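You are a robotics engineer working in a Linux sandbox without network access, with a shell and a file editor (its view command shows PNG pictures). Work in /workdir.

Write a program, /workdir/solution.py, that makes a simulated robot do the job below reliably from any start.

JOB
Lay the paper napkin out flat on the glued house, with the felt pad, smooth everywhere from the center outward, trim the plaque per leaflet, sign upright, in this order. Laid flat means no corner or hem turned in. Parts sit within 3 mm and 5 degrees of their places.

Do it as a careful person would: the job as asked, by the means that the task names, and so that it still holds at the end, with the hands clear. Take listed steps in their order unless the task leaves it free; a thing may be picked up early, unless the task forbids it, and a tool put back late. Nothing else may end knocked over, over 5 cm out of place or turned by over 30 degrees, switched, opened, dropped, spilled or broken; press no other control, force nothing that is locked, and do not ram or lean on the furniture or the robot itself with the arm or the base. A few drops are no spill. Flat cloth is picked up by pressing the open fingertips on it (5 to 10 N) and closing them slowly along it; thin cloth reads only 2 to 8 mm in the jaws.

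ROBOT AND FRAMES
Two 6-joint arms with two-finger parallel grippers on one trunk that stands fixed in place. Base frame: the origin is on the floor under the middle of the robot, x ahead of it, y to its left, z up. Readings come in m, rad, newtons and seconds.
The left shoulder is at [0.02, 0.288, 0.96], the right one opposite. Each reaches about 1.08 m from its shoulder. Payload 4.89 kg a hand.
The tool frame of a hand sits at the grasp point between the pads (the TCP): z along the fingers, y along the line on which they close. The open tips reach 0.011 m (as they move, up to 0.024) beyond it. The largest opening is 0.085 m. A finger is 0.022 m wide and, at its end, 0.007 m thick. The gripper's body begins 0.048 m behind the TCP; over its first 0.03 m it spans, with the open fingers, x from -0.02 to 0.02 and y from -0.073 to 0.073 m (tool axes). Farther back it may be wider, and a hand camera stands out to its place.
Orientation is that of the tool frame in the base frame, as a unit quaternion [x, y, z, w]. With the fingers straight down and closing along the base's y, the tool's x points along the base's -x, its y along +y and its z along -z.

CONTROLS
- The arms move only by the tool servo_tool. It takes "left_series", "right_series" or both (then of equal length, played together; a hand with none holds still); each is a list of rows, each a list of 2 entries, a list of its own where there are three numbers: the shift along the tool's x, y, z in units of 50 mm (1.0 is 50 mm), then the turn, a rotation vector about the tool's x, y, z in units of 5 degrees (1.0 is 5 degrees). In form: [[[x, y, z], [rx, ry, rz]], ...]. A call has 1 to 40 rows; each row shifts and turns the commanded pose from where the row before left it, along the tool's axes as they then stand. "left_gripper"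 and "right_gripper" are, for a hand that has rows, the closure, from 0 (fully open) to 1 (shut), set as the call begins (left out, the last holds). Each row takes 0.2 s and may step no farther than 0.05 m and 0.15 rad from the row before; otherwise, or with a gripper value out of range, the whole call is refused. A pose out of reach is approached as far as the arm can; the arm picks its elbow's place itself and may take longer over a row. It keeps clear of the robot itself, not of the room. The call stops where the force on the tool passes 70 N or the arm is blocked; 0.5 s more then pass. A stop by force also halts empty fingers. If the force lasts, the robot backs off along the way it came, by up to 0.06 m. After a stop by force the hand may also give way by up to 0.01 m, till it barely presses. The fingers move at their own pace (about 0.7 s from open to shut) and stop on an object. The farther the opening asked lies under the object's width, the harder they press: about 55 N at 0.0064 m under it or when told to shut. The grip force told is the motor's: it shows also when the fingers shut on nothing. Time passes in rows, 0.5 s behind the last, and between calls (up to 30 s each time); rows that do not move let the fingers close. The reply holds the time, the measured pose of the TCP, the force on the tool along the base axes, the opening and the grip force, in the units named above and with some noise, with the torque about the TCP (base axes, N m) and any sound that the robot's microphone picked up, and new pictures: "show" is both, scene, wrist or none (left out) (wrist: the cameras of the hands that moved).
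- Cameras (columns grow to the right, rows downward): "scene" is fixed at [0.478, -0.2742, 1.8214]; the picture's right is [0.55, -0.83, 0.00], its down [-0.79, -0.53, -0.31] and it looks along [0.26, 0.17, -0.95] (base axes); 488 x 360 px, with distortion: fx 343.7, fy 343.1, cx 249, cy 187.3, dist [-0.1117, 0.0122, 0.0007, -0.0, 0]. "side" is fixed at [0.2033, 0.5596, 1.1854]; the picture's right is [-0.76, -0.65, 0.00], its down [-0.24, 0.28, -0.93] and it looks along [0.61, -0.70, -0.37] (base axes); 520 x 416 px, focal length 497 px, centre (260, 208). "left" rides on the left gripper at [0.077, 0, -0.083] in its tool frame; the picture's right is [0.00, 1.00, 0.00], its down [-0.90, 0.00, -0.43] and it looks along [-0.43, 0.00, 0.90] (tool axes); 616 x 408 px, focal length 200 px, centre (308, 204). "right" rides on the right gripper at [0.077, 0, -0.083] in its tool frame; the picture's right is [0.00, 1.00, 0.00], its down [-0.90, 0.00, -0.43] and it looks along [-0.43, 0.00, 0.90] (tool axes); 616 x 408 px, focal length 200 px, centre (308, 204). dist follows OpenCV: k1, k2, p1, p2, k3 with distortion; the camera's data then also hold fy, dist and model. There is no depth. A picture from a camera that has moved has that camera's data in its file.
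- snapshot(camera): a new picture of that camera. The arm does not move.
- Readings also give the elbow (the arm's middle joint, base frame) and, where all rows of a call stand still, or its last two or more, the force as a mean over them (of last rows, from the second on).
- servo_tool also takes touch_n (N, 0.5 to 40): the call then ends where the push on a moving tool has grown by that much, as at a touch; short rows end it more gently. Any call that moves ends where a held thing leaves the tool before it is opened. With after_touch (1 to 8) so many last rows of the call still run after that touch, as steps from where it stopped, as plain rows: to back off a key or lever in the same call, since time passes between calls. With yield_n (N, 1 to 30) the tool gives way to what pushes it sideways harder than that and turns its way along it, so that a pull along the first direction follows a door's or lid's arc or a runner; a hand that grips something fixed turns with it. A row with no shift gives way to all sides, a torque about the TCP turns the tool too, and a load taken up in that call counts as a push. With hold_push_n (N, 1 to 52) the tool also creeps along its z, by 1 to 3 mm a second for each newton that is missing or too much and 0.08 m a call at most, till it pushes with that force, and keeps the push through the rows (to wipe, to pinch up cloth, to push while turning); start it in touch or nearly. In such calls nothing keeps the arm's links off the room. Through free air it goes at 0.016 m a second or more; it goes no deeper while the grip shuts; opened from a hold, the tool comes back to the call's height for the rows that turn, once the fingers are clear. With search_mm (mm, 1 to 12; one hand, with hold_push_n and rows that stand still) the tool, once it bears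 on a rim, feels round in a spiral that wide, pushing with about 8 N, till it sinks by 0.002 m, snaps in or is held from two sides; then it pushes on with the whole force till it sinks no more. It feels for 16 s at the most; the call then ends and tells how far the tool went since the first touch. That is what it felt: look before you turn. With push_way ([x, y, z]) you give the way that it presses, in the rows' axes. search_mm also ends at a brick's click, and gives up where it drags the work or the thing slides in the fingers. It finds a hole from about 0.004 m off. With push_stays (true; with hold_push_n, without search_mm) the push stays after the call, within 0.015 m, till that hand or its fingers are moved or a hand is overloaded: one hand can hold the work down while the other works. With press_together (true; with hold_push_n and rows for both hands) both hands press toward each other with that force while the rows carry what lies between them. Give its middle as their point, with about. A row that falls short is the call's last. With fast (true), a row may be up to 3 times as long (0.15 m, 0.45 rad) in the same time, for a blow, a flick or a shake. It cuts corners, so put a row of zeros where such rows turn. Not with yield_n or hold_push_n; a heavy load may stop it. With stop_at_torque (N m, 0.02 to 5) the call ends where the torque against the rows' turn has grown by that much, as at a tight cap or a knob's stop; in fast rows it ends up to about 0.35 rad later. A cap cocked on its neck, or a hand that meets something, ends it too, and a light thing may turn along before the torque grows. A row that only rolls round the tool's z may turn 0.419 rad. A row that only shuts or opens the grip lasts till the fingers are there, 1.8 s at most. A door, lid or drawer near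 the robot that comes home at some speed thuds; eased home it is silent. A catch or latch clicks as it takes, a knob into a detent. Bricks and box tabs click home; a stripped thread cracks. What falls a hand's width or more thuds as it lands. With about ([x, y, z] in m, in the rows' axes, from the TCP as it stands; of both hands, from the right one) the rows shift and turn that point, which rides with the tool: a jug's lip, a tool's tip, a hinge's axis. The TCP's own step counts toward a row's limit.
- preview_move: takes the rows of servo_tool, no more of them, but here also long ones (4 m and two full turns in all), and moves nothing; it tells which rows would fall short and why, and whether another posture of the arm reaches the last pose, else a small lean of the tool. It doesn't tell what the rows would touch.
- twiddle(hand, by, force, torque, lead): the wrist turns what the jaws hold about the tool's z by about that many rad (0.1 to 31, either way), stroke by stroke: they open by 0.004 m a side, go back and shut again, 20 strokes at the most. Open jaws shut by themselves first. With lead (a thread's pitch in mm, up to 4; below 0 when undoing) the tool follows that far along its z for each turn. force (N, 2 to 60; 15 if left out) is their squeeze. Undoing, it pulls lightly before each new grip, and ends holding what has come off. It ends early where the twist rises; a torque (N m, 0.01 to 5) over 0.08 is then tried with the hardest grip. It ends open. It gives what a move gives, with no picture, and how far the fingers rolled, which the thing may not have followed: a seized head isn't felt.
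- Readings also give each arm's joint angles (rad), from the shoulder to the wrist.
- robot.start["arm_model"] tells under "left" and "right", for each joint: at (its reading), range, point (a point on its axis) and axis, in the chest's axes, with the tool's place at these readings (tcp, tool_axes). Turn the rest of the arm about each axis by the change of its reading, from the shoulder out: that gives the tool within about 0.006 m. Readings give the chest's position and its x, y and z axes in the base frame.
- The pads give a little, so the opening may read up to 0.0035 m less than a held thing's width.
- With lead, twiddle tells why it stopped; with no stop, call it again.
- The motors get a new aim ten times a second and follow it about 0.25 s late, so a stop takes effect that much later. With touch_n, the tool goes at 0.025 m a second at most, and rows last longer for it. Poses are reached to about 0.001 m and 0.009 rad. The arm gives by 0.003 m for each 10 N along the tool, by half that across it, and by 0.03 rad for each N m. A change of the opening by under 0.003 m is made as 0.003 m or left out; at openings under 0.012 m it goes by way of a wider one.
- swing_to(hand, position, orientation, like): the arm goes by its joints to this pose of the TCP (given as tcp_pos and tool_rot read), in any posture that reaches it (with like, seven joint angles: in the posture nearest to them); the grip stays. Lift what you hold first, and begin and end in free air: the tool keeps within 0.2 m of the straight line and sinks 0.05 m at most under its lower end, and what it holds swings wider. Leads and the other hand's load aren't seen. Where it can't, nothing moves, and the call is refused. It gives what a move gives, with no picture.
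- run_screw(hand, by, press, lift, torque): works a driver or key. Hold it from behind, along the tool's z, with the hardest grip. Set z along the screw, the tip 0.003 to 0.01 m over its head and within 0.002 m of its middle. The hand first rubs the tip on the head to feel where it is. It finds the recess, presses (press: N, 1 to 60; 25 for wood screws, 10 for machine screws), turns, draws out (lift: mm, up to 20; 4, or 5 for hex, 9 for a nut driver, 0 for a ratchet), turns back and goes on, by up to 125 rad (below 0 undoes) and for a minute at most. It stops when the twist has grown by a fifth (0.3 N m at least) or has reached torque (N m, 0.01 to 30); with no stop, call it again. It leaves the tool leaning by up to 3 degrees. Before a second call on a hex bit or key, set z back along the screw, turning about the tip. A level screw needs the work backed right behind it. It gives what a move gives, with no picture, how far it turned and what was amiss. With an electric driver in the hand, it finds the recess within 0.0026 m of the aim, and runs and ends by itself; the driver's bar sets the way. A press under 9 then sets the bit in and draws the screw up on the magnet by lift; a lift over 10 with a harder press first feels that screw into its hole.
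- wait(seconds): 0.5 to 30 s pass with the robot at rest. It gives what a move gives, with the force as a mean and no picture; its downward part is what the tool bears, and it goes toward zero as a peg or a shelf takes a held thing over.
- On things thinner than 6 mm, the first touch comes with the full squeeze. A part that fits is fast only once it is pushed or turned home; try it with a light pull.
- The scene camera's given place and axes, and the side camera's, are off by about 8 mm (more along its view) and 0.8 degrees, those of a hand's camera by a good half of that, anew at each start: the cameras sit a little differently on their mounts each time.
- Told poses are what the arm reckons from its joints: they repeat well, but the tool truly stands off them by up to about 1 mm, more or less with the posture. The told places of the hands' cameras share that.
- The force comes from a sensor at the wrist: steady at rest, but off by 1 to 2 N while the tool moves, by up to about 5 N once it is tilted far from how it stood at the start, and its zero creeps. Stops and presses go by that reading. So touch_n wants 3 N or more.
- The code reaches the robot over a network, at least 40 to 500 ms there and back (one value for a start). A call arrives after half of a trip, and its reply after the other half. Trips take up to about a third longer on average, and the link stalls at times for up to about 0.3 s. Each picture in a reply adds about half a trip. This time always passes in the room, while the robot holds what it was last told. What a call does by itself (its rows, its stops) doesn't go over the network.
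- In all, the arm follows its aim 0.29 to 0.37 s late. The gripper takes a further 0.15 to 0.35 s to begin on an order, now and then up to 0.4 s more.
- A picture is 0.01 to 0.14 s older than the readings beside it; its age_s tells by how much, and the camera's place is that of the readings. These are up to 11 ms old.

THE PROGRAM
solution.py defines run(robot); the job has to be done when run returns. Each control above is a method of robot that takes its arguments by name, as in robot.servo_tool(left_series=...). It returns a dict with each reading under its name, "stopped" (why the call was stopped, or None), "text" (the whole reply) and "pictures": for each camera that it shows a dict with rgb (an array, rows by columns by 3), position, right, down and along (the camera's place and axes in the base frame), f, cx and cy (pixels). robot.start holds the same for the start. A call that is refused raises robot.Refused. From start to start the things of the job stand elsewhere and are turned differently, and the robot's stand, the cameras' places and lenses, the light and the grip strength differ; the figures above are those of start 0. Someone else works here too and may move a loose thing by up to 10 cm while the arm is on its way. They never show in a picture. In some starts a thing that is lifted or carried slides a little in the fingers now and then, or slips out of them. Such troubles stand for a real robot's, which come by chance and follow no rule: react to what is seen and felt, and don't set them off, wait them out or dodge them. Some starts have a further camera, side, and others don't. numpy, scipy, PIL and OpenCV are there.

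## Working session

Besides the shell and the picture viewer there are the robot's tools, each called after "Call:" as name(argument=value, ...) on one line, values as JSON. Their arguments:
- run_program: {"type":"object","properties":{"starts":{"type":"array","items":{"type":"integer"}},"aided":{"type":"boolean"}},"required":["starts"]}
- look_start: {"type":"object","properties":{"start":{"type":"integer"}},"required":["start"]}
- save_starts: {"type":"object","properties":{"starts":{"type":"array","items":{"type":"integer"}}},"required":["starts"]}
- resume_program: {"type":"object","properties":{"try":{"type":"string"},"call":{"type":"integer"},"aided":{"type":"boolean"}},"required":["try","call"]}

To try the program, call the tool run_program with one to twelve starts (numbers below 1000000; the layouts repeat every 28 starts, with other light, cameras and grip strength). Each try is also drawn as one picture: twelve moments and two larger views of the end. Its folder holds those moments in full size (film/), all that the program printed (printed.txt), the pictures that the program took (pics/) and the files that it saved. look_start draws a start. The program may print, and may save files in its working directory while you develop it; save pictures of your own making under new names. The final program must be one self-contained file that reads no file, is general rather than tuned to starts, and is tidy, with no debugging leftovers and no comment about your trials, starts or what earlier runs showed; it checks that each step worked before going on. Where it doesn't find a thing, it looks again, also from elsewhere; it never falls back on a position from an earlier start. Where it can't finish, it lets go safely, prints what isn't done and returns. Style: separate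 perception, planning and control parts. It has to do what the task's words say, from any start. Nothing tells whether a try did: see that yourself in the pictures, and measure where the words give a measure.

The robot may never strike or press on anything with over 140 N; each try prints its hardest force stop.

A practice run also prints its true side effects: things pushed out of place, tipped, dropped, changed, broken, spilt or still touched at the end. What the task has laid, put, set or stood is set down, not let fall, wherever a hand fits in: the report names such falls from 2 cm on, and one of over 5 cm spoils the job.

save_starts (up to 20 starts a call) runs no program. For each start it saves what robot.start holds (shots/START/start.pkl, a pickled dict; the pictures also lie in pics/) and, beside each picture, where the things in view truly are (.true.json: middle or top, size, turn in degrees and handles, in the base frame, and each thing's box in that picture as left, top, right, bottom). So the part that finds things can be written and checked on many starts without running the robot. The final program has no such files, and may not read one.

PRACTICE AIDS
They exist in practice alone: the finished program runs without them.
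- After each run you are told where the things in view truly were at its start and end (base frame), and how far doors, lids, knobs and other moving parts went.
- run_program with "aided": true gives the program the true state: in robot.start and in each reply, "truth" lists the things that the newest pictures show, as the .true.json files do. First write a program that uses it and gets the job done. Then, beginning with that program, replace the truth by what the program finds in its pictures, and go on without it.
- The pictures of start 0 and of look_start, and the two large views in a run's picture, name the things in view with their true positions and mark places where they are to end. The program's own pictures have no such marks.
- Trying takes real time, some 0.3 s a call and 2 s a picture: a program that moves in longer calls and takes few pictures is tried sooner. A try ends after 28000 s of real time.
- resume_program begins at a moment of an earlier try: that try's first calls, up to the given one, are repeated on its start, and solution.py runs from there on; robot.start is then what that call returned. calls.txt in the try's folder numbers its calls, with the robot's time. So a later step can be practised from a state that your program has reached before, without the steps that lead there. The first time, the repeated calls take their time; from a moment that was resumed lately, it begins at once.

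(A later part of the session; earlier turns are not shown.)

```bash
cd /workdir; ls; wc -l src/*.py; ls dev; cat dev/mk.sh dev/mkt.sh dev/n.sh
```

```text
dev
exp
notes.txt
pics
runs
shots
solution.py
src
src_old_0255
src_old_0310
start0
tools
v
  137 src/a_head.py
  150 src/b_kit.py
  498 src/c_see.py
   54 src/d_kin.py
  370 src/e_plan.py
  141 src/f_arm.py
  265 src/g_work.py
  218 src/h_paper.py
   77 src/i_trim.py
   17 src/j_run.py
 1927 total
collect.py
crop.py
data.py
debug.py
ed.py
lib.py
mk.sh
mkt.sh
mkx.sh
model.py
n.sh
nap.py
run_paper.py
run_parts.py
show.py
side.py
starts.py
t1.py
t10.py
t11.py
t12.py
t13.py
t2.py
t3.py
t4.py
t5.py
t6.py
t7.py
t8.py
t9.py
t_col.py
t_kin.py
x_1.py
x_base.py
x_dab.py
x_dab2.py
x_drag.py
x_grip.py
x_lay.py
x_pad.py
x_path.py
x_relay.py
x_rub.py
x_seat.py
x_spread.py
x_tilt.py
x_true.py
zoom.py
#!/bin/bash
# mk.sh [MAIN] : development build
cd /workdir && cat src/[a-y]_*.py $1 dev/debug.py > solution.py && python3 -c "import solution" && echo built
#!/bin/bash
cd /workdir && cat src/[a-i]_*.py dev/model.py dev/x_true.py "$@" dev/debug.py > solution.py && python3 -c "import solution" && echo built; date
#!/bin/bash
# n.sh RUNGLOB PATTERN : compact notes
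for d in /workdir/runs/$1; do echo "== $(basename $d)"; grep -E "$2" $d/notes.txt | sed -E 's/follow (l|r)[a-z]+ ([0-9.]+) \([^)]*\) \[[^]]*\]/\1 \2/; s/ 0\.0 \| -?0\.0 -?0\.0//; s/  +/ /g; s/\[ /[/g' | cut -c1-${3:-140}; done
```

```bash
cd /workdir; cat src/a_head.py src/b_kit.py src/c_see.py
```

```text
"""Lay and smooth the napkin on the plaque's house, then trim the plaque per leaflet.

The file has five parts: the kit and the hand as known beforehand, geometry, perception,
planning and control. Lengths are in metres and angles in degrees unless told otherwise.
A pose is a 4 x 4 matrix in the robot's base frame.
"""
import itertools
from contextlib import suppress
from dataclasses import dataclass, field, replace
from functools import cached_property, partial

import cv2
import numpy as np
from scipy import ndimage
from scipy.spatial import cKDTree
from scipy.spatial.transform import Rotation

MM = 0.001
UP = np.array([0.0, 0.0, 1.0])


class Trouble(Exception):
    """A step could not be done."""


class Slipped(Trouble):
    """A thing has slipped in, or out of, the hand that held it."""


# ======================================================================================
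# Geometry
# ======================================================================================

def pose_of(position=(0, 0, 0), rotation=np.eye(3)):
    pose = np.eye(4)
    pose[:3, :3], pose[:3, 3] = rotation, position
    return pose


def turned(vector):
    """The rotation matrix of a rotation vector in radians."""
    return cv2.Rodrigues(np.asarray(vector, float))[0]


def turn_of(rotation):
    """The rotation vector of a rotation matrix, in radians."""
    return Rotation.from_matrix(rotation[:3, :3]).as_rotvec()


def upright(x=0.0, y=0.0, z=0.0, yaw=0.0):
    return pose_of((x, y, z), turned(np.radians(yaw) * UP))


def yaw_of(pose):
    return heading(pose[:2, 0])


def tilt_of(pose):
    return np.degrees(np.arccos(np.clip(pose[2, 2], -1, 1)))


def inverse(pose):
    return pose_of(-pose[:3, :3].T @ pose[:3, 3], pose[:3, :3].T)


def transform(pose, points):
    return np.asarray(points) @ pose[:3, :3].T + pose[:3, 3]


def shifted(pose, shift):
    return pose_of(pose[:3, 3] + shift, pose[:3, :3])


def raised(pose, height):
    return shifted(pose, height * UP)


def nudged(pose, step):
    """The pose after a shift and a turn (radians) in its own axes."""
    return pose @ pose_of(step[:3], turned(step[3:6]))


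def distance(a, b):
    return np.linalg.norm(a[:3, 3] - b[:3, 3])


def angle_between(a, b):
    return np.degrees(np.linalg.norm(turn_of(a[:3, :3].T @ b[:3, :3])))


def nearest_turned(poses, pose):
    """Of some poses, the one that is turned least from a given one."""
    return min(poses, key=lambda option: angle_between(option, pose))


def unit(vector):
    return vector / np.linalg.norm(vector, axis=-1, keepdims=True)


def at_height(points, z):
    return np.column_stack([points, np.broadcast_to(z, len(points))])


def heading(direction):
    return np.degrees(np.arctan2(direction[1], direction[0]))


def hand_down(yaw, lean=0.0):
    """Tool axes with the fingers down and the camera behind them as seen along the yaw.

    With a lean the fingers point that much forward and the camera comes down.
    """
    lean = turned([0, -np.radians(lean), 0])
    return turned(np.radians(yaw) * UP) @ lean @ np.diag([-1.0, 1.0, -1.0])


def leaning(direction, angle):
    """The rotation that swings what points down toward a level direction."""
    return turned(np.radians(angle) * unit(np.cross([*direction[:2], 0], UP)))


def along_outline(outline, spacing):
    """Points round a polygon: its corners, and more between them so that none is far from the next."""
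    return np.vstack([np.linspace(a, b, int(np.linalg.norm(b - a) / spacing) + 1, endpoint=False)
                      for a, b in zip(outline, np.roll(outline, -1, axis=0))])


def outline_distance(outline, points):
    """Distance of points in the plane from a polygon, negative inside it."""
    sides = np.roll(outline, -1, axis=0) - outline
    offset = points[:, None] - outline
    along = np.clip((offset * sides).sum(2) / (sides ** 2).sum(1), 0, 1)
    gap = np.linalg.norm(offset - along[..., None] * sides, axis=2).min(1)
    spans = (offset[..., 1] < 0) != (offset[..., 1] < sides[:, 1])
    left = (sides[:, 0] * offset[..., 1] > sides[:, 1] * offset[..., 0]) == (sides[:, 1] > 0)
    return np.where((spans & left).sum(1) % 2, -gap, gap)


# ======================================================================================
# The kit, as the leaflet draws it, and the hand
# ======================================================================================

TABLE = 0.740
BOARD_TOP = 18 * MM
HOUSE_TOP = 38 * MM
PEG_HEIGHT = 8 * MM


def polygon(*corners):
    return np.array(corners, float) * MM


def rectangle(length, width):
    x, y = length / 2, width / 2
    return polygon((-x, -y), (x, -y), (x, y), (-x, y))


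def mirrored(*right_half):
    """A polygon from its right half, listed from the bottom up."""
    return polygon(*right_half, *[(-x, y) for x, y in reversed(right_half) if x])


def rosette(radii, count):
    angles = np.pi / 2 + 2 * np.pi * np.arange(count) / count
    return np.resize(radii, count)[:, None] * np.column_stack([np.cos(angles), np.sin(angles)]) * MM


@dataclass(frozen=True, eq=False)
class Shape:
    """A prism on its own xy plane that looks the same after `symmetry` turns about z."""
    name: str
    outline: np.ndarray
    height: float
    colour: str
    symmetry: int = 1
    base: float = 0.0

    @property
    def radius(self):
        return np.linalg.norm(self.outline, axis=1).max()

    @property
    def corners(self):
        return np.vstack([at_height(self.outline, self.base), at_height(self.outline, self.height)])

    @property
    def turns(self):
        return [upright(yaw=360 * k / self.symmetry) for k in range(self.symmetry)]

    @cached_property
    def top(self):
        """Points all over its top."""
        steps = np.arange(-self.radius, self.radius, max(4 * MM, self.radius / 25))
        grid = np.stack(np.meshgrid(steps, steps), axis=-1).reshape(-1, 2)
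        inner = grid[outline_distance(self.outline, grid) < 0]
        return at_height(np.vstack([inner, along_outline(self.outline, 3 * MM)]), self.height)


GABLE = mirrored((54, -84), (54, 24), (0, 84))
BOARD = Shape("board", rectangle(268.5, 278.5), BOARD_TOP, "board")
HOUSE = Shape("house", GABLE, HOUSE_TOP, "white", base=BOARD_TOP)
NAPKIN = Shape("napkin", GABLE, 0.5 * MM, "checked")
PAD = Shape("felt pad", mirrored((21.5, -13.5), (23.5, -11.5), (23.5, 11.5), (21.5, 13.5)),
            37.5 * MM, "teal", 2, base=5.5 * MM)  # its handle, which stands on the felt
CHIMNEY = Shape("chimney", polygon((11, -38.5), (11, 38.5), (-11, 38.5), (-11, -14.5)),
                30 * MM, "red")
SLAT = Shape("roof slat", mirrored((42, -7), (57.5, 7)), 32 * MM, "dark")
TREE = Shape("tree", mirrored((8, -41), (8, -23), (25, -23), (11.5, 0), (19, 0), (8, 19), (13, 19),
                              (0, 41)), 26 * MM, "green")
STAR = Shape("star", rosette((26, 13), 10), 20 * MM, "gold", 5)
DISC = Shape("snowflake disc", rosette((21,), 36), 20 * MM, "blue", 6)
SIGN = Shape("sign", rectangle(100, 26), 20 * MM, "cream")
LETTERS = (polygon((-33, -8), (-33, 8), (-21, -8), (-21, 8)),
           polygon((-7.5, 8.5), (-13, 6), (-14.5, 0), (-13, -6), (-7.5, -8.5), (-2, -6), (-0.5, 0),
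                   (-2, 6), (-7.5, 8.5)),
           polygon((17, 8), (7.5, 8), (7.5, 0), (14, 0), (7.5, 0), (7.5, -8), (17, -8)),
           polygon((26, 8), (26, -8), (36, -8)))


def on_board(x, y, yaw=0.0):
    return upright(x * MM, y * MM, BOARD_TOP, yaw)


# The trimmings in the leaflet's order. Seen from above, the plaque's y points to the roof's ridge.
PLACES = ((CHIMNEY, on_board(47.1, 93)),
          (SLAT, on_board(34.8, 62.5, -48)), (SLAT, on_board(-34.8, 62.5, 48)),
          (TREE, on_board(102, -51)), (TREE, on_board(-102, -51)),
          (DISC, on_board(104, 98)), (STAR, on_board(-95, 98)),
          (SIGN, on_board(0, -120)))
LOOSE = (NAPKIN, PAD, CHIMNEY, STAR, DISC, SLAT, SLAT, TREE, TREE, SIGN)  # the plainest first


@dataclass(frozen=True)
class Grip:
    """A way to take a thing, in its own axes and in millimetres."""
    x: float
    y: float
    yaw: float    # of the direction square to the line on which the fingers close
    width: float
    tips: float   # how high above its bottom the fingers end
    cost: float = 0.0


PINCH = Grip(0, 70, 90, 1.6, 0)
GRIPS = {PAD: [Grip(0, 0, 0, 28, 5.1)],
         CHIMNEY: [Grip(0, 10.5, 90, 22, 8)],
         SLAT: [Grip(x, 0, 0, 14, 22.5, abs(x) / 30) for x in (0, -32, 35)],
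         TREE: [Grip(0, 4, 90, 38, 4), Grip(12.5, 9, 21.3, 68.7, 4, 1.5),
                Grip(-12.5, 9, -21.3, 68.7, 4, 1.5)],
         STAR: [Grip(0, 4, 90, 49.5, 4)],
         DISC: [Grip(0, 0, yaw, 42, 4) for yaw in (0, 20, 40)],
         SIGN: [Grip(x, 0, 0, 26, 4, abs(x) / 15) for x in (0, -20, 20)]}

HANDS = ("left", "right")
FULL_OPENING = 85 * MM
CAMERA = np.array([77, 0, -83]) * MM


def other_hand(side):
    return HANDS[side == "left"]


def tip_reach(opening):
    """How far the fingertips stand beyond the TCP."""
    return np.interp(opening / MM, [0, 17, 25, 34, 42.5, 51, 59, 68, 77, 85],
                     [23.9, 24.3, 24.1, 23.4, 21.9, 20.6, 19.1, 16.8, 13.8, 10.9]) * MM


def hand_boxes(opening):
    """The hand as boxes in the tool frame, each by its low and high corner; finger pads first."""
    inner, tip = opening / 2 / MM, tip_reach(opening) / MM
    finger = [((-11, inner, tip - 38), (11, inner + 8, tip)),
              ((-11, inner, tip - 38), (11, inner + 13, tip - 10)),
              ((-14, inner, tip - 46), (14, inner + 18, tip - 34)),
              ((-14, inner, tip - 66), (14, inner + 31, tip - 45)),
              ((-20, 10 + max(inner - 25, 0), -95), (20, max(inner + 31, 66), tip - 60))]
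    boxes = []
    for (x0, y0, z0), (x1, y1, z1) in finger:
        boxes += [((x0, y0, z0), (x1, y1, z1)), ((x0, -y1, z0), (x1, -y0, z1))]
    boxes += [((-20, -30, -80), (20, 30, -58)), ((-36, -48, -200), (36, 48, -70)),
              ((-59, -25, -130), (-30, 25, -72)), ((38, -22, -125), (100, 22, -75))]
    return np.array(boxes, float) * MM


def box_corners(box):
    return np.array(list(itertools.product(*box.T)))


# ======================================================================================
# Perception
# ======================================================================================

@dataclass(eq=False)
class Eye:
    """What is learnt about one hand's camera: how it truly sits, and the tint it gives the table."""
    mount: np.ndarray
    error: np.ndarray = field(default_factory=lambda: np.eye(4))
    wood: np.ndarray = None


@dataclass(frozen=True)
class Area:
    """A rectangle in a plane, cut into square cells; rows run along y."""
    low: tuple
    high: tuple
    cell: float

    @classmethod
    def around(cls, centre, reach, cell):
        return cls(tuple(centre[:2] - reach), tuple(centre[:2] + reach), cell)

    @property
    def points(self):
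        x, y = (np.arange(low, high + 1e-9, self.cell) for low, high in zip(self.low, self.high))
        return np.stack(np.meshgrid(x, y), axis=-1)

    def index(self, points):
        return (np.asarray(points)[..., :2] - self.low) / self.cell


WORKTOP = Area((0.54, -0.72), (1.10, 0.56), 2 * MM)


def ramp(value, zero, one):
    return np.clip((value - zero) / (one - zero), 0, 1)


def likeness_of(colour, warm, yellow, light):
    """How much a tint (log red/green, log green/blue, log green, over the table's) is a colour."""
    grey = ramp(yellow, -0.14, -0.28) * ramp(warm, -0.50, -0.36)
    recipes = {
        "red": lambda: ramp(warm, 0.18, 0.48),
        "green": lambda: ramp(warm, -0.22, -0.44) * ramp(yellow, -0.30, -0.20),
        "teal": lambda: ramp(warm, -0.22, -0.46) * ramp(yellow, -0.08, -0.20) * ramp(yellow, -0.6, -0.45),
        "gold": lambda: ramp(yellow, 0.10, 0.34),
        "blue": lambda: ramp(yellow, -0.22, -0.44) * ramp(warm, 0.1, -0.1) * ramp(warm - yellow, -0.1, 0.1),
        "dark": lambda: np.maximum(grey * ramp(light, -0.25, -0.55), ramp(light, -1.15, -1.55))
        * ramp(abs(warm + 0.16), 0.34, 0.22),
        "cream": lambda: ramp(yellow, -0.12, -0.24) * ramp(warm, -0.42, -0.30) * ramp(light, -0.8, -0.45),
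        "white": lambda: grey * ramp(warm, 0.02, -0.08) * ramp(light, -0.8, -0.45),
        "checked": lambda: grey * ramp(warm, 0.1, 0.0) * ramp(yellow, -0.6, -0.48),
        "board": lambda: ramp(yellow + warm + 0.3 * light, -0.02, -0.32),
        "table": lambda: ramp(abs(yellow - 0.02), 0.20, 0.12) * ramp(abs(warm), 0.13, 0.08)
        * ramp(light - cv2.medianBlur(np.uint8(50 * light + 150), 31) / 50 + 3, -0.45, -0.30),
    }
    return recipes[colour]().astype(np.float32)


def camera_pose(picture):
    axes = np.column_stack([picture["right"], picture["down"], picture["along"]])
    return pose_of(picture["position"], Rotation.from_matrix(axes).as_matrix())


def sample(image, pixels):
    """The image's values at pixel coordinates, given as an array of rows of them."""
    return cv2.remap(image, (pixels - 0.5).astype(np.float32), None, cv2.INTER_LINEAR)


def fill(image, corners, value=1):
    cv2.fillPoly(image, [np.round(np.clip(corners, -4e3, 4e3) * 16).astype(np.int32)], value, shift=4)


class View:
    """One picture of a hand's camera."""

    def __init__(self, picture, eye, opening):
        self.eye, self.opening = eye, opening
        self.rgb = picture["rgb"].astype(np.float32)
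        self.told = camera_pose(picture)
        self.focal, self.centre = picture["f"], np.array([picture["cx"], picture["cy"]])
        logs = np.log(cv2.GaussianBlur(self.rgb, (0, 0), 0.7) + 8)
        self.tint = np.dstack([logs[..., 0] - logs[..., 1], logs[..., 1] - logs[..., 2], logs[..., 1]])
        self._likeness = {}

    @property
    def pose(self):
        return self.told @ self.eye.error

    @property
    def tool(self):
        return self.told @ inverse(self.eye.mount)

    def project(self, points):
        seen = transform(inverse(self.pose), points)
        return seen[..., :2] / np.maximum(seen[..., 2:], 1e-3) * self.focal + self.centre

    def clear(self, margin=3, blockers=()):
        """Where the picture isn't hidden by the hand or by any (shape, pose) of the blockers."""
        hand = np.zeros(self.rgb.shape[:2], np.uint8)
        hand[[0, -1]] = hand[:, [0, -1]] = 1
        for shape, pose in blockers:
            hand |= silhouette(shape, pose, self)
        for box in hand_boxes(self.opening)[:-2]:
            corners = box_corners(box)
            corners[:, 2] = np.maximum(corners[:, 2], -0.1)
            pixels = self.project(transform(self.tool, corners)).astype(np.float32)
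            fill(hand, cv2.convexHull(pixels)[:, 0] - 0.5)
        return 1 - cv2.dilate(hand, np.ones((2 * margin + 1,) * 2, np.uint8))

    def likeness(self, colour):
        if colour not in self._likeness:
            warm, yellow = np.moveaxis(self.tint[..., :2] - self.eye.wood, 2, 0)
            wood = (abs(warm) < 0.1) & (abs(yellow) < 0.15)
            light = self.tint[..., 2] - np.percentile(self.tint[wood, 2] if wood.any() else 5.0, 80)
< truncated lines 405-499 >
...rom where it is thought to be: three shifts, three turns in radians.
ON_TABLE = np.array([20 * MM, 20 * MM, 0, 0, 0, 0.5])
LEVEL = np.array([3 * MM, 3 * MM, 0.2 * MM, 0.002, 0.002, 0.05])
SLID = np.array([6 * MM, 1 * MM, 6 * MM, 0.01, 0.2, 0.04])


def fit_pose(bodies, pose, views, spread=ON_TABLE, searches=(8, 4, 2, 2), axes=np.eye(3),
             calibrate=False, blockers=()):
    """Moves a rigid group of (shape, place in the group) till its rims lie on the pictures' edges.

    `spread` is how far it may well be off, in shifts along and turns (radians) about `axes`.
    With `calibrate`, the views are of one camera, and the way it sits is corrected too.
    `blockers` are (shape, pose) of things in front of the group.
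    """
    spread = np.r_[spread, np.repeat([8 * MM, 0.015], 3) * calibrate, 0.4]
    total = np.zeros(13)
    for search in searches:
        matches, rim = [], 0
        for view in views:
            clear = view.clear(3, blockers)
            for shape, place in bodies:
                points, pixels, normals = contour(shape, pose @ place, view, clear)
                if len(points):
                    offsets, weights = find_edges(view, shape.colour, pixels, normals, search)
                    edges = pixels + offsets[:, None] * normals
                    matches.append((view, transform(place, points), edges, normals, weights))
                    rim += len(points)
        if rim < 8:
            return Fit(pose, 0.0, rim)
        weights = np.concatenate([match[-1] for match in matches])
        for _ in range(4):
            misses, slopes = (np.concatenate(part) for part in
                              zip(*(edge_misses(pose, axes, *match[:-1]) for match in matches)))
            misses -= total[12]
            trust = weights / (1 + (misses / (0.3 * search)) ** 2)
            slopes = slopes * spread
            normal = slopes.T @ (slopes * trust[:, None]) + np.eye(13)
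            pull = slopes.T @ (trust * misses) + total / np.maximum(spread, 1e-12)
            step = -np.linalg.solve(normal, pull) * spread
            total += step
            pose = pose_of(pose[:3, 3] + axes @ step[:3], turned(axes @ step[3:6]) @ pose[:3, :3])
            if calibrate:
                views[0].eye.error = nudged(views[0].eye.error, step[6:12])
    return Fit(pose, np.mean(weights * ramp(abs(misses), 1.3, 0.7)), rim)


def edge_misses(pose, axes, view, points, edges, normals):
    """By how many pixels the points miss their edges, and how that changes with the unknowns."""
    arms = points @ pose[:3, :3].T
    seen = transform(inverse(view.pose), arms + pose[:3, 3])
    flat = seen[:, :2] / seen[:, 2:]
    misses = ((flat * view.focal + view.centre - edges) * normals).sum(1)
    in_camera = np.column_stack([normals, -(normals * flat).sum(1)]) * view.focal / seen[:, 2:]
    in_base = in_camera @ view.pose[:3, :3].T
    return misses, np.column_stack([in_base @ axes, np.cross(arms, in_base) @ axes, -in_camera,
                                    -np.cross(seen, in_camera), -np.ones(len(seen))])


def colour_map(colour, views, area, z):
    """The likeness to a colour on a level plane, from the views that look down on it best."""
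    total = weight = 1e-9
    for view in views:
        pixels = view.pixels_of(area, upright(z=z))
        aside = np.linalg.norm(area.points - view.pose[:2, 3], axis=2) / (view.pose[2, 3] - z)
        share = sample(view.clear(), pixels) / (1 + aside ** 2) ** 5
        total, weight = total + share * sample(view.likeness(colour), pixels), weight + share
    return (total / weight * (weight > 1e-8)).astype(np.float32)


def covered(shape, pose, area, margin):
    """The cells of an area that lie under a thing or within a margin of it."""
    mask = np.zeros(area.points.shape[:2], np.uint8)
    draw_prism(mask, area.index(transform(pose, shape.corners)))
    return cv2.distanceTransform(1 - mask, cv2.DIST_L2, 3) * area.cell <= margin


def stencil(shape, pose, cell):
    """Weights that answer to a shape's footprint and to its lack just round it."""
    corners = transform(pose, shape.corners)[:, :2] / cell
    half = int(abs(corners).max()) + 7
    inside = np.zeros((2 * half + 1,) * 2, np.uint8)
    draw_prism(inside, corners + half)
    gap = cv2.distanceTransform(1 - inside, cv2.DIST_L2, 3) * cell
    border = (gap > 2 * MM) & (gap < 10 * MM)
    return (inside / inside.sum() - border / border.sum()).astype(np.float32)


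def sightings(shape, views, area, floor=TABLE, rest=np.eye(4), count=3, avoid=()):
    """The likeliest poses of a shape that lies in a given way on a floor, the best first.

    `avoid` holds the (shape, pose) of other things, which it is not to be mistaken for.
    """
    heights = transform(rest, shape.corners)[:, 2]
    evidence = colour_map(shape.colour, views, area, floor + (heights.min() + heights.max()) / 2)
    yaws = np.arange(0, 360 / (shape.symmetry if tilt_of(rest) < 1 else 1), 8.0)
    answers = np.array([cv2.filter2D(evidence, -1, stencil(shape, upright(yaw=yaw) @ rest, area.cell),
                                     borderType=cv2.BORDER_CONSTANT) for yaw in yaws])
    best, points, found = answers.max(0), area.points, []
    for other, pose in avoid:
        best[covered(other, pose, area, 3 * MM)] = 0
    for _ in range(count):
        row, column = np.unravel_index(best.argmax(), best.shape)
        if best[row, column] < 0.25:
            break
        window = np.s_[max(row - 8, 0):row + 9, max(column - 8, 0):column + 9]
        by_yaw = answers[(slice(None), *window)].reshape(len(yaws), -1)
        peaks = by_yaw.max(1)
        peaks[peaks < ndimage.maximum_filter1d(peaks, 5, mode="wrap")] = 0
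        starts = [upright(*points[window].reshape(-1, 2)[by_yaw[k].argmax()], floor, yaws[k])
                  for k in np.argsort(-peaks)[:4] if peaks[k] > 0.7 * peaks.max()]
        near = nearest_views(views, starts[0])
        fits = [fit_pose([(shape, rest)], start, near) for start in starts]
        fit = max(fits, key=lambda fit: fit.support)
        fit = Fit(fit.pose @ rest, fit.support * ramp(peaks.max(), -0.6, 1), fit.length)
        if all(distance(fit.pose, other.pose) > 15 * MM for other in found):
            found.append(fit)
        best[covered(shape, starts[0] @ rest, area, 10 * MM)] = 0
    return sorted(found, key=lambda fit: -fit.support)


def find_things(views, plaque):
    """The likeliest pose of each loose thing that shows in the views, as (shape, pose)."""
    found = []
    for shape in dict.fromkeys(LOOSE):
        count = LOOSE.count(shape)
        fits = sightings(shape, views, WORKTOP, count=count + 2, avoid=[(BOARD, plaque), *found])
        found += [(shape, fit.pose) for fit in fits[:count]]
    return found


def find_again(shape, views, area, solids):
    """The best sighting of a thing on the table, else on the board or the house, or None.

    `solids` are the (shape, pose) of the board, the house and then all the other things.
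    """
    for floor in (None, 0, 1):
        if floor is None:
            fits = sightings(shape, views, area, count=2, avoid=solids)
        else:
            under, pose = solids[floor]
            fits = sightings(shape, views, Area.around(pose[:3, 3], under.radius, area.cell),
                             TABLE + under.height, count=2, avoid=solids[floor + 1:])
            fits = [fit for fit in fits
                    if outline_distance(under.outline, (inverse(pose) @ fit.pose)[None, :2, 3]) < 0]
        note("again", shape.name, floor, [("%.2f" % fit.support, truth_error(shape, fit.pose)) for fit in fits])
        if fits and fits[0].support > FOUND:
            return fits[0].pose
    return None


def find_plaque(assembly, guess, view, blockers):
    """The plaque with all that is on it, where it was or else a hand's width or so from there."""
    def fit_from(shift):
        return fit_pose(assembly, shifted(guess, (*shift, 0)), [view], searches=(14, 8, 4, 2, 2),
                        blockers=blockers)
    fit = fit_from((0, 0))
    if fit.support > FOUND:
        return fit
    return max(map(fit_from, Area.around(np.zeros(2), 0.1, 0.025).points.reshape(-1, 2)),
               key=lambda fit: fit.support)


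def fit_held(shape, guess, view):
    """The pose of a thing in the fingers. It is taken to sit level unless it has plainly slid."""
    body, searches = [(shape, np.eye(4))], (12, 6, 3, 2, 2)
    level = fit_pose(body, guess, [view], LEVEL, searches, guess[:3, :3])
    slid = fit_pose(body, guess, [view], SLID, (20, 12, *searches), view.tool[:3, :3])
    note("held", shape.name, "%.2f %.2f" % (level.support, slid.support), brief(inverse(guess) @ level.pose), brief(inverse(guess) @ slid.pose))
    fit = slid if slid.support > level.support + 0.08 and shape is not PAD else level
    return replace(fit, pose=read_marking(DISC, fit.pose, view)) if shape is DISC else fit


def nearest_views(views, pose, count=2):
    def remoteness(view):
        shown = sample(view.clear(10), view.project(pose[None, None, :3, 3]))[0, 0]
        return distance(view.pose, pose) + (not shown)
    return sorted(views, key=remoteness)[:count]


def top_face(shape, pose, view, area):
    """The green channel of a part's top, laid out in the part's own axes."""
    return sample(view.rgb[..., 1], view.pixels_of(area, pose @ upright(z=shape.height)))


def read_marking(shape, pose, view):
    """The pose turned so that the lettering or the snowflake stands upright in it."""
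    if shape is SIGN:
        area = Area((-40 * MM, -10 * MM), (40 * MM, 10 * MM), 0.5 * MM)
        letters = np.zeros(area.points.shape[:2], np.float32)
        cv2.polylines(letters, [np.int32(area.index(stroke)) for stroke in LETTERS], False, 1, 3)
        letters = cv2.GaussianBlur(letters, (0, 0), 2)
        face = top_face(shape, pose, view, area)
        ink = cv2.GaussianBlur(face, (0, 0), 10) - face
        return pose @ upright(yaw=180 * ((ink * letters).sum() < (ink[::-1, ::-1] * letters).sum()))
    if shape is DISC:
        area = Area.around(np.zeros(2), 17 * MM, 0.5 * MM)
        spots = area.points @ [1, 1j]
        ring = (abs(spots) > 12 * MM) & (abs(spots) < 16.5 * MM)
        light = top_face(shape, pose, view, area)[ring]
        arms = ((light - light.mean()) * unit_powers(spots[ring] / 1j, 6)).sum()
        return pose @ upright(yaw=np.degrees(np.angle(arms)) / 6)
    return pose


def unit_powers(numbers, power):
    return (numbers / abs(numbers)) ** power


class Print:
    """The napkin's pattern as it showed on the table, by which it is found again on the house."""
    AREA = Area((-54 * MM, -84 * MM), (54 * MM, 84 * MM), 1 * MM)
    SEARCH = Area((-76 * MM, -106 * MM), (76 * MM, 106 * MM), 1 * MM)

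    def __init__(self, view, pose):
        self.pattern = self.tones(view, pose, self.AREA)
        points = self.AREA.points
        self.depth = -outline_distance(GABLE, points.reshape(-1, 2)).reshape(points.shape[:2])

    @staticmethod
    def tones(view, pose, area):
        face = sample(view.rgb[..., 1], view.pixels_of(area, pose @ upright(z=NAPKIN.height)))
        return cv2.GaussianBlur(np.log(face + 30), (0, 0), 1.5)

    def match(self, view, guess):
        scores = cv2.matchTemplate(self.tones(view, guess, self.SEARCH), self.pattern, cv2.TM_CCOEFF_NORMED,
                                   mask=np.float32(self.depth > 2 * MM))
        scores = cv2.resize(np.nan_to_num(scores, posinf=0), None, fx=3, fy=3, interpolation=cv2.INTER_CUBIC)
        row, column = np.array(np.unravel_index(scores.argmax(), scores.shape)) - len(scores) // 2
        return Fit(guess @ upright(column * MM / 3, row * MM / 3), float(scores.max()), 0)

    def find(self, view, guess):
        """Where the napkin lies near a pose; the support tells how well its pattern shows."""
        for yaws in (np.arange(-24, 25, 3), np.arange(-2, 2.1, 0.25)):
            fit = max((self.match(view, guess @ upright(yaw=yaw)) for yaw in yaws), key=lambda fit: fit.support)
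            guess = fit.pose
        return fit

    def flaw(self, view, pose):
        """How much the worst patch of the napkin differs from its pattern; a fold gives about 1."""
        inside = self.depth > 5 * MM
        seen, known = ((tones - tones[inside].mean()) / tones[inside].std()
                       for tones in (self.tones(view, pose, self.AREA), self.pattern))
        span = np.ones((9, 9), np.uint8)
        beyond = np.maximum(seen - cv2.dilate(known, span), cv2.erode(known, span) - seen)
        return ndimage.uniform_filter(np.maximum(beyond, 0) * inside, 9).max() / np.ptp(known[inside])


def survey_clutter(views, known, plaque):
    """Points on top of whatever stands about besides the known things, and points of bare table.

    What hides the table from most views stands on it: if slim it is taken to be tall, if broad to
    be low, and behind the plaque it is the leaflet, which leans back. A cabinet adjoins the table's
    near right corner.
    """
    area = Area((0.48, -0.85), (1.20, 0.65), 5 * MM)
    levels = np.array([0, 10, 20]) * MM
    shown, bare = np.zeros((2, len(levels), *area.points.shape[:2]))
    for view in views:
        clear = view.clear(6, known)
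        wood = cv2.erode(view.likeness("table"), np.ones((3, 3), np.uint8)) * clear
        for level, z in enumerate(levels):
            pixels = view.pixels_of(area, upright(z=TABLE + z))
            shown[level] += sample(clear, pixels) > 0
            bare[level] += sample(wood, pixels) > 0.5
    x, y = np.moveaxis(area.points, 2, 0)
    front = x[0, first_rise(bare[0], shown[0], abs(y) < 0.45, axis=0)]
    end = y[first_rise(bare[0], shown[0], (x > front) & (x < 1.0), axis=1), 0]
    top = (x > front + 0.012) & (y > end + 0.012)
    hidden = (shown > 4 * bare) & top
    solid = hidden.all(0) & ndimage.binary_opening(hidden[0], np.ones((2, 2)))
    for shape, pose in known:
        solid &= ~covered(shape, pose, area, 22 * MM)
    broad = ndimage.binary_dilation(ndimage.binary_opening(solid, np.ones((7, 7))), iterations=4)
    heights = ndimage.binary_dilation(solid, iterations=2) * np.where(broad, 35 * MM, 70 * MM)
    behind = (x > plaque[0, 3] + 0.13) & (abs(y - plaque[1, 3]) < 0.36)
    leaflet = np.logical_or.accumulate(ndimage.binary_opening(solid & behind, np.ones((5, 3))), 1)
    heights[behind] = 1.5 * area.cell * np.cumsum(leaflet, axis=1)[behind]
    heights[(x < front + 0.03) & (y < end - 0.01)] = 0.175
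    standing = (heights > 0) & (heights < 0.25)
    inland = (x > front + 0.06) & (y > end + 0.06) & (heights == 0)
    return at_height(area.points[standing], TABLE + heights[standing]), area.points[inland]


def first_rise(bare, shown, within, axis):
    """The first column or row of a map at which the table's top begins."""
    share = (bare * within).sum(axis) / np.maximum((shown * within).sum(axis), 40)
    return np.argmax(ndimage.minimum_filter1d(share, 3) > 0.7 * np.percentile(share, 85)) - 1
```

```bash
cd /workdir; sed -n 112,216p src/c_see.py; cat src/d_kin.py
```

```text
    def likeness(self, colour):
        if colour not in self._likeness:
            warm, yellow = np.moveaxis(self.tint[..., :2] - self.eye.wood, 2, 0)
            wood = (abs(warm) < 0.1) & (abs(yellow) < 0.15)
            light = self.tint[..., 2] - np.percentile(self.tint[wood, 2] if wood.any() else 5.0, 80)
            self._likeness[colour] = likeness_of(colour, warm, yellow, light)
        return self._likeness[colour]

    def pixels_of(self, area, plane):
        """Where the cells of an area in the xy plane of a pose lie in the picture."""
        points = area.points
        return self.project(transform(plane, np.dstack([points, np.zeros(points.shape[:2])])))


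def table_tint(views):
    """The commonest tint on the worktop, which is that of the table's wood."""
    area = replace(WORKTOP, cell=5 * MM)
    tints = []
    for view in views:
        pixels = view.pixels_of(area, upright(z=TABLE))
        tints.append(sample(view.tint, pixels)[sample(view.clear(12), pixels) > 0][:, :2])
    tints = np.vstack(tints)
    tints = tints[tints.sum(1) > np.percentile(tints.sum(1), 40)]
    middle = np.median(tints, axis=0)
    return np.median(tints[np.linalg.norm(tints - middle, axis=1) < 0.1], axis=0)


def draw_prism(image, pixels):
    """Fills the picture of a prism, given by its bottom corners and then its top corners."""
    bottom, top = np.split(pixels, 2)
    for face in (bottom, top, *np.stack([bottom, top, np.roll(top, 1, 0), np.roll(bottom, 1, 0)], 1)):
        fill(image, face)


def silhouette(shape, pose, view):
    mask = np.zeros(view.rgb.shape[:2], np.uint8)
    draw_prism(mask, view.project(transform(pose, shape.corners)) - 0.5)
    return mask


def contour(shape, pose, view, clear):
    """Points on the visible rim of a shape, with their pixels and the outward normals there."""
    eye = transform(inverse(pose), view.pose[:3, 3])
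    here, ahead = shape.outline, np.roll(shape.outline, -1, axis=0)
    outward = unit(ahead - here) @ [[0, -1], [1, 0]]
    facing = ((eye[:2] - here) * outward).sum(1) > 0
    edges = []
    for a, b, normal, faces, last in zip(here, ahead, outward, facing, np.roll(facing, 1)):
        if faces != (eye[2] > shape.height):
            edges.append(([*a, shape.height], [*b, shape.height], [*-normal, -1]))
        if faces != (eye[2] < shape.base):
            edges.append(([*a, shape.base], [*b, shape.base], [*-normal, 1]))
        if faces != last:
            edges.append(([*a, shape.base], [*a, shape.height], [*unit(b - a), 0]))
    points, along, inward = [], [], []
    for a, b, inside in np.array(edges):
        length = np.linalg.norm(b - a)
        count = int(length * view.focal / np.linalg.norm((a + b) / 2 - eye) / 2.5) + 1
        points.append(a + (np.arange(count)[:, None] + 0.5) / count * (b - a))
        along.append(np.tile((b - a) / length, (count, 1)))
        inward.append(np.tile(inside, (count, 1)))
    points, along, inward = (np.vstack(part) for part in (points, along, inward))
    pixels, ahead, within = (view.project(transform(pose, points + 0.1 * MM * step))
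                             for step in (0, along, inward))
    normals = unit(ahead - pixels + 1e-9) @ [[0, -1], [1, 0]]
    normals *= -np.sign(((within - pixels) * normals).sum(1, keepdims=True))
    beside = np.stack([pixels, pixels + 2.5 * normals], axis=1)
    shown = sample(clear, beside).all(1) & (sample(silhouette(shape, pose, view), beside)[:, 1] == 0)
    return points[shown], pixels[shown], normals[shown]


def find_edges(view, colour, pixels, normals, search):
    """How far along each normal the colour ends, and how plainly. A short search is a fine one."""
    step, side = 0.25, 10
    offsets = np.arange(-search - side * step, search + side * step + 0.01, step)
    line = pixels[:, None] + offsets[:, None] * normals[:, None]
    like = sample(view.likeness(colour), line)
    contrast = ndimage.correlate1d(like, np.r_[np.ones(side), 0, -np.ones(side)] / side, axis=1)
    if search > 2:
        plain = contrast * (1 - 0.4 * abs(offsets) / search)
    else:
        tones = sample(view.rgb, line)
        across = unit(tones[:, 4:side + 2].mean(1) - tones[:, -side - 2:-4].mean(1) + 1e-6)
        plain = -ndimage.gaussian_filter1d((tones * across[:, None]).sum(2), 2.0, axis=1, order=1)
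    best = plain[:, side:-side].argmax(1) + side
    before, peak, after = (plain[np.arange(len(best)), best + k] for k in (-1, 0, 1))
    between = np.clip(0.5 * (before - after) / np.minimum(before - 2 * peak + after, -1e-6), -1, 1)
    return offsets[best] + step * between, ramp(contrast[np.arange(len(best)), best], 0.1, 0.4)


@dataclass
class Fit:
    pose: np.ndarray
    support: float  # the share of the visible rim that lies on an edge of the right colour
    length: float   # the visible rim, in points


FOUND = 0.4  # the least support of a fit that is believed

# How far a thing may well be from where it is thought to be: three shifts, three turns in radians.
ON_TABLE = np.array([20 * MM, 20 * MM, 0, 0, 0, 0.5])
LEVEL = np.array([3 * MM, 3 * MM, 0.2 * MM, 0.002, 0.002, 0.05])
SLID = np.array([6 * MM, 1 * MM, 6 * MM, 0.01, 0.2, 0.04])


# ======================================================================================
# Planning
# ======================================================================================

class Kinematics:
    """One arm in closed form: a waist, two long links in a plane, and a three-joint wrist."""

    def __init__(self, model, chest):
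        points = np.array(model["point"]) + chest
        axes = np.array(model["axis"])
        tool = pose_of(np.array(model["tcp"]) + chest, np.array(model["tool_axes"]).T)
        self.shoulder = np.array([*points[0, :2], points[1, 2]])
        self.links = [np.linalg.norm(np.cross(points[j] - points[i], axes[1]))
                      for i, j in ((1, 3), (3, 4))]
        self.sideways = (points[6] - self.shoulder) @ axes[1]
        self.wrist_link = abs((points[6] - points[5]) @ axes[5])
        self.tool_length = (tool[:3, 3] - points[5]) @ tool[:3, 2]
        self.roll_limit = np.degrees(model["range"][6][1])

    def _wrist(self, position, pointing):
        """The wrist's centre, the axis of the long links' joints, and the axis between them."""
        centre = position - self.tool_length * pointing
        x, y = centre[:2] - self.shoulder[:2]
        waist = np.arctan2(y, x) - np.arcsin(np.clip(self.sideways / np.hypot(x, y), -1, 1))
        hinge = np.array([-np.sin(waist), np.cos(waist), 0.0])
        return centre, hinge, unit(np.cross(pointing, hinge))

    def joints(self, pose):
        """The centres of the three wrist joints, from the tool inward."""
        centre, hinge, ahead = self._wrist(pose[:3, 3], pose[:3, 2])
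        middle = centre - self.wrist_link * ahead
        return np.array([centre, middle, middle - self.sideways * hinge])

    def spare_reach(self, pose):
        return sum(self.links) - np.linalg.norm(self.joints(pose)[2] - self.shoulder)

    def roll(self, pose):
        """The last joint's angle from the middle of its range."""
        ahead = self._wrist(pose[:3, 3], pose[:3, 2])[2]
        return np.degrees(np.arctan2(ahead @ pose[:3, 1], -ahead @ pose[:3, 0]))

    def reaches(self, pose, spare=12 * MM):
        return self.spare_reach(pose) > spare and abs(self.roll(pose)) < self.roll_limit - 5

    def between(self, start, end, share):
        """A pose on the straight way from start to end that keeps the last joint in its range."""
        position = start[:3, 3] + share * (end[:3, 3] - start[:3, 3])
        pointing = unit(start[:3, 2] + share * (end[:3, 2] - start[:3, 2]))
        roll = self.roll(start) + share * (self.roll(end) - self.roll(start))
        ahead = self._wrist(position, pointing)[2]
        x = -turned(np.radians(roll) * pointing) @ ahead
        return pose_of(position, np.column_stack([x, np.cross(pointing, x), pointing]))
```

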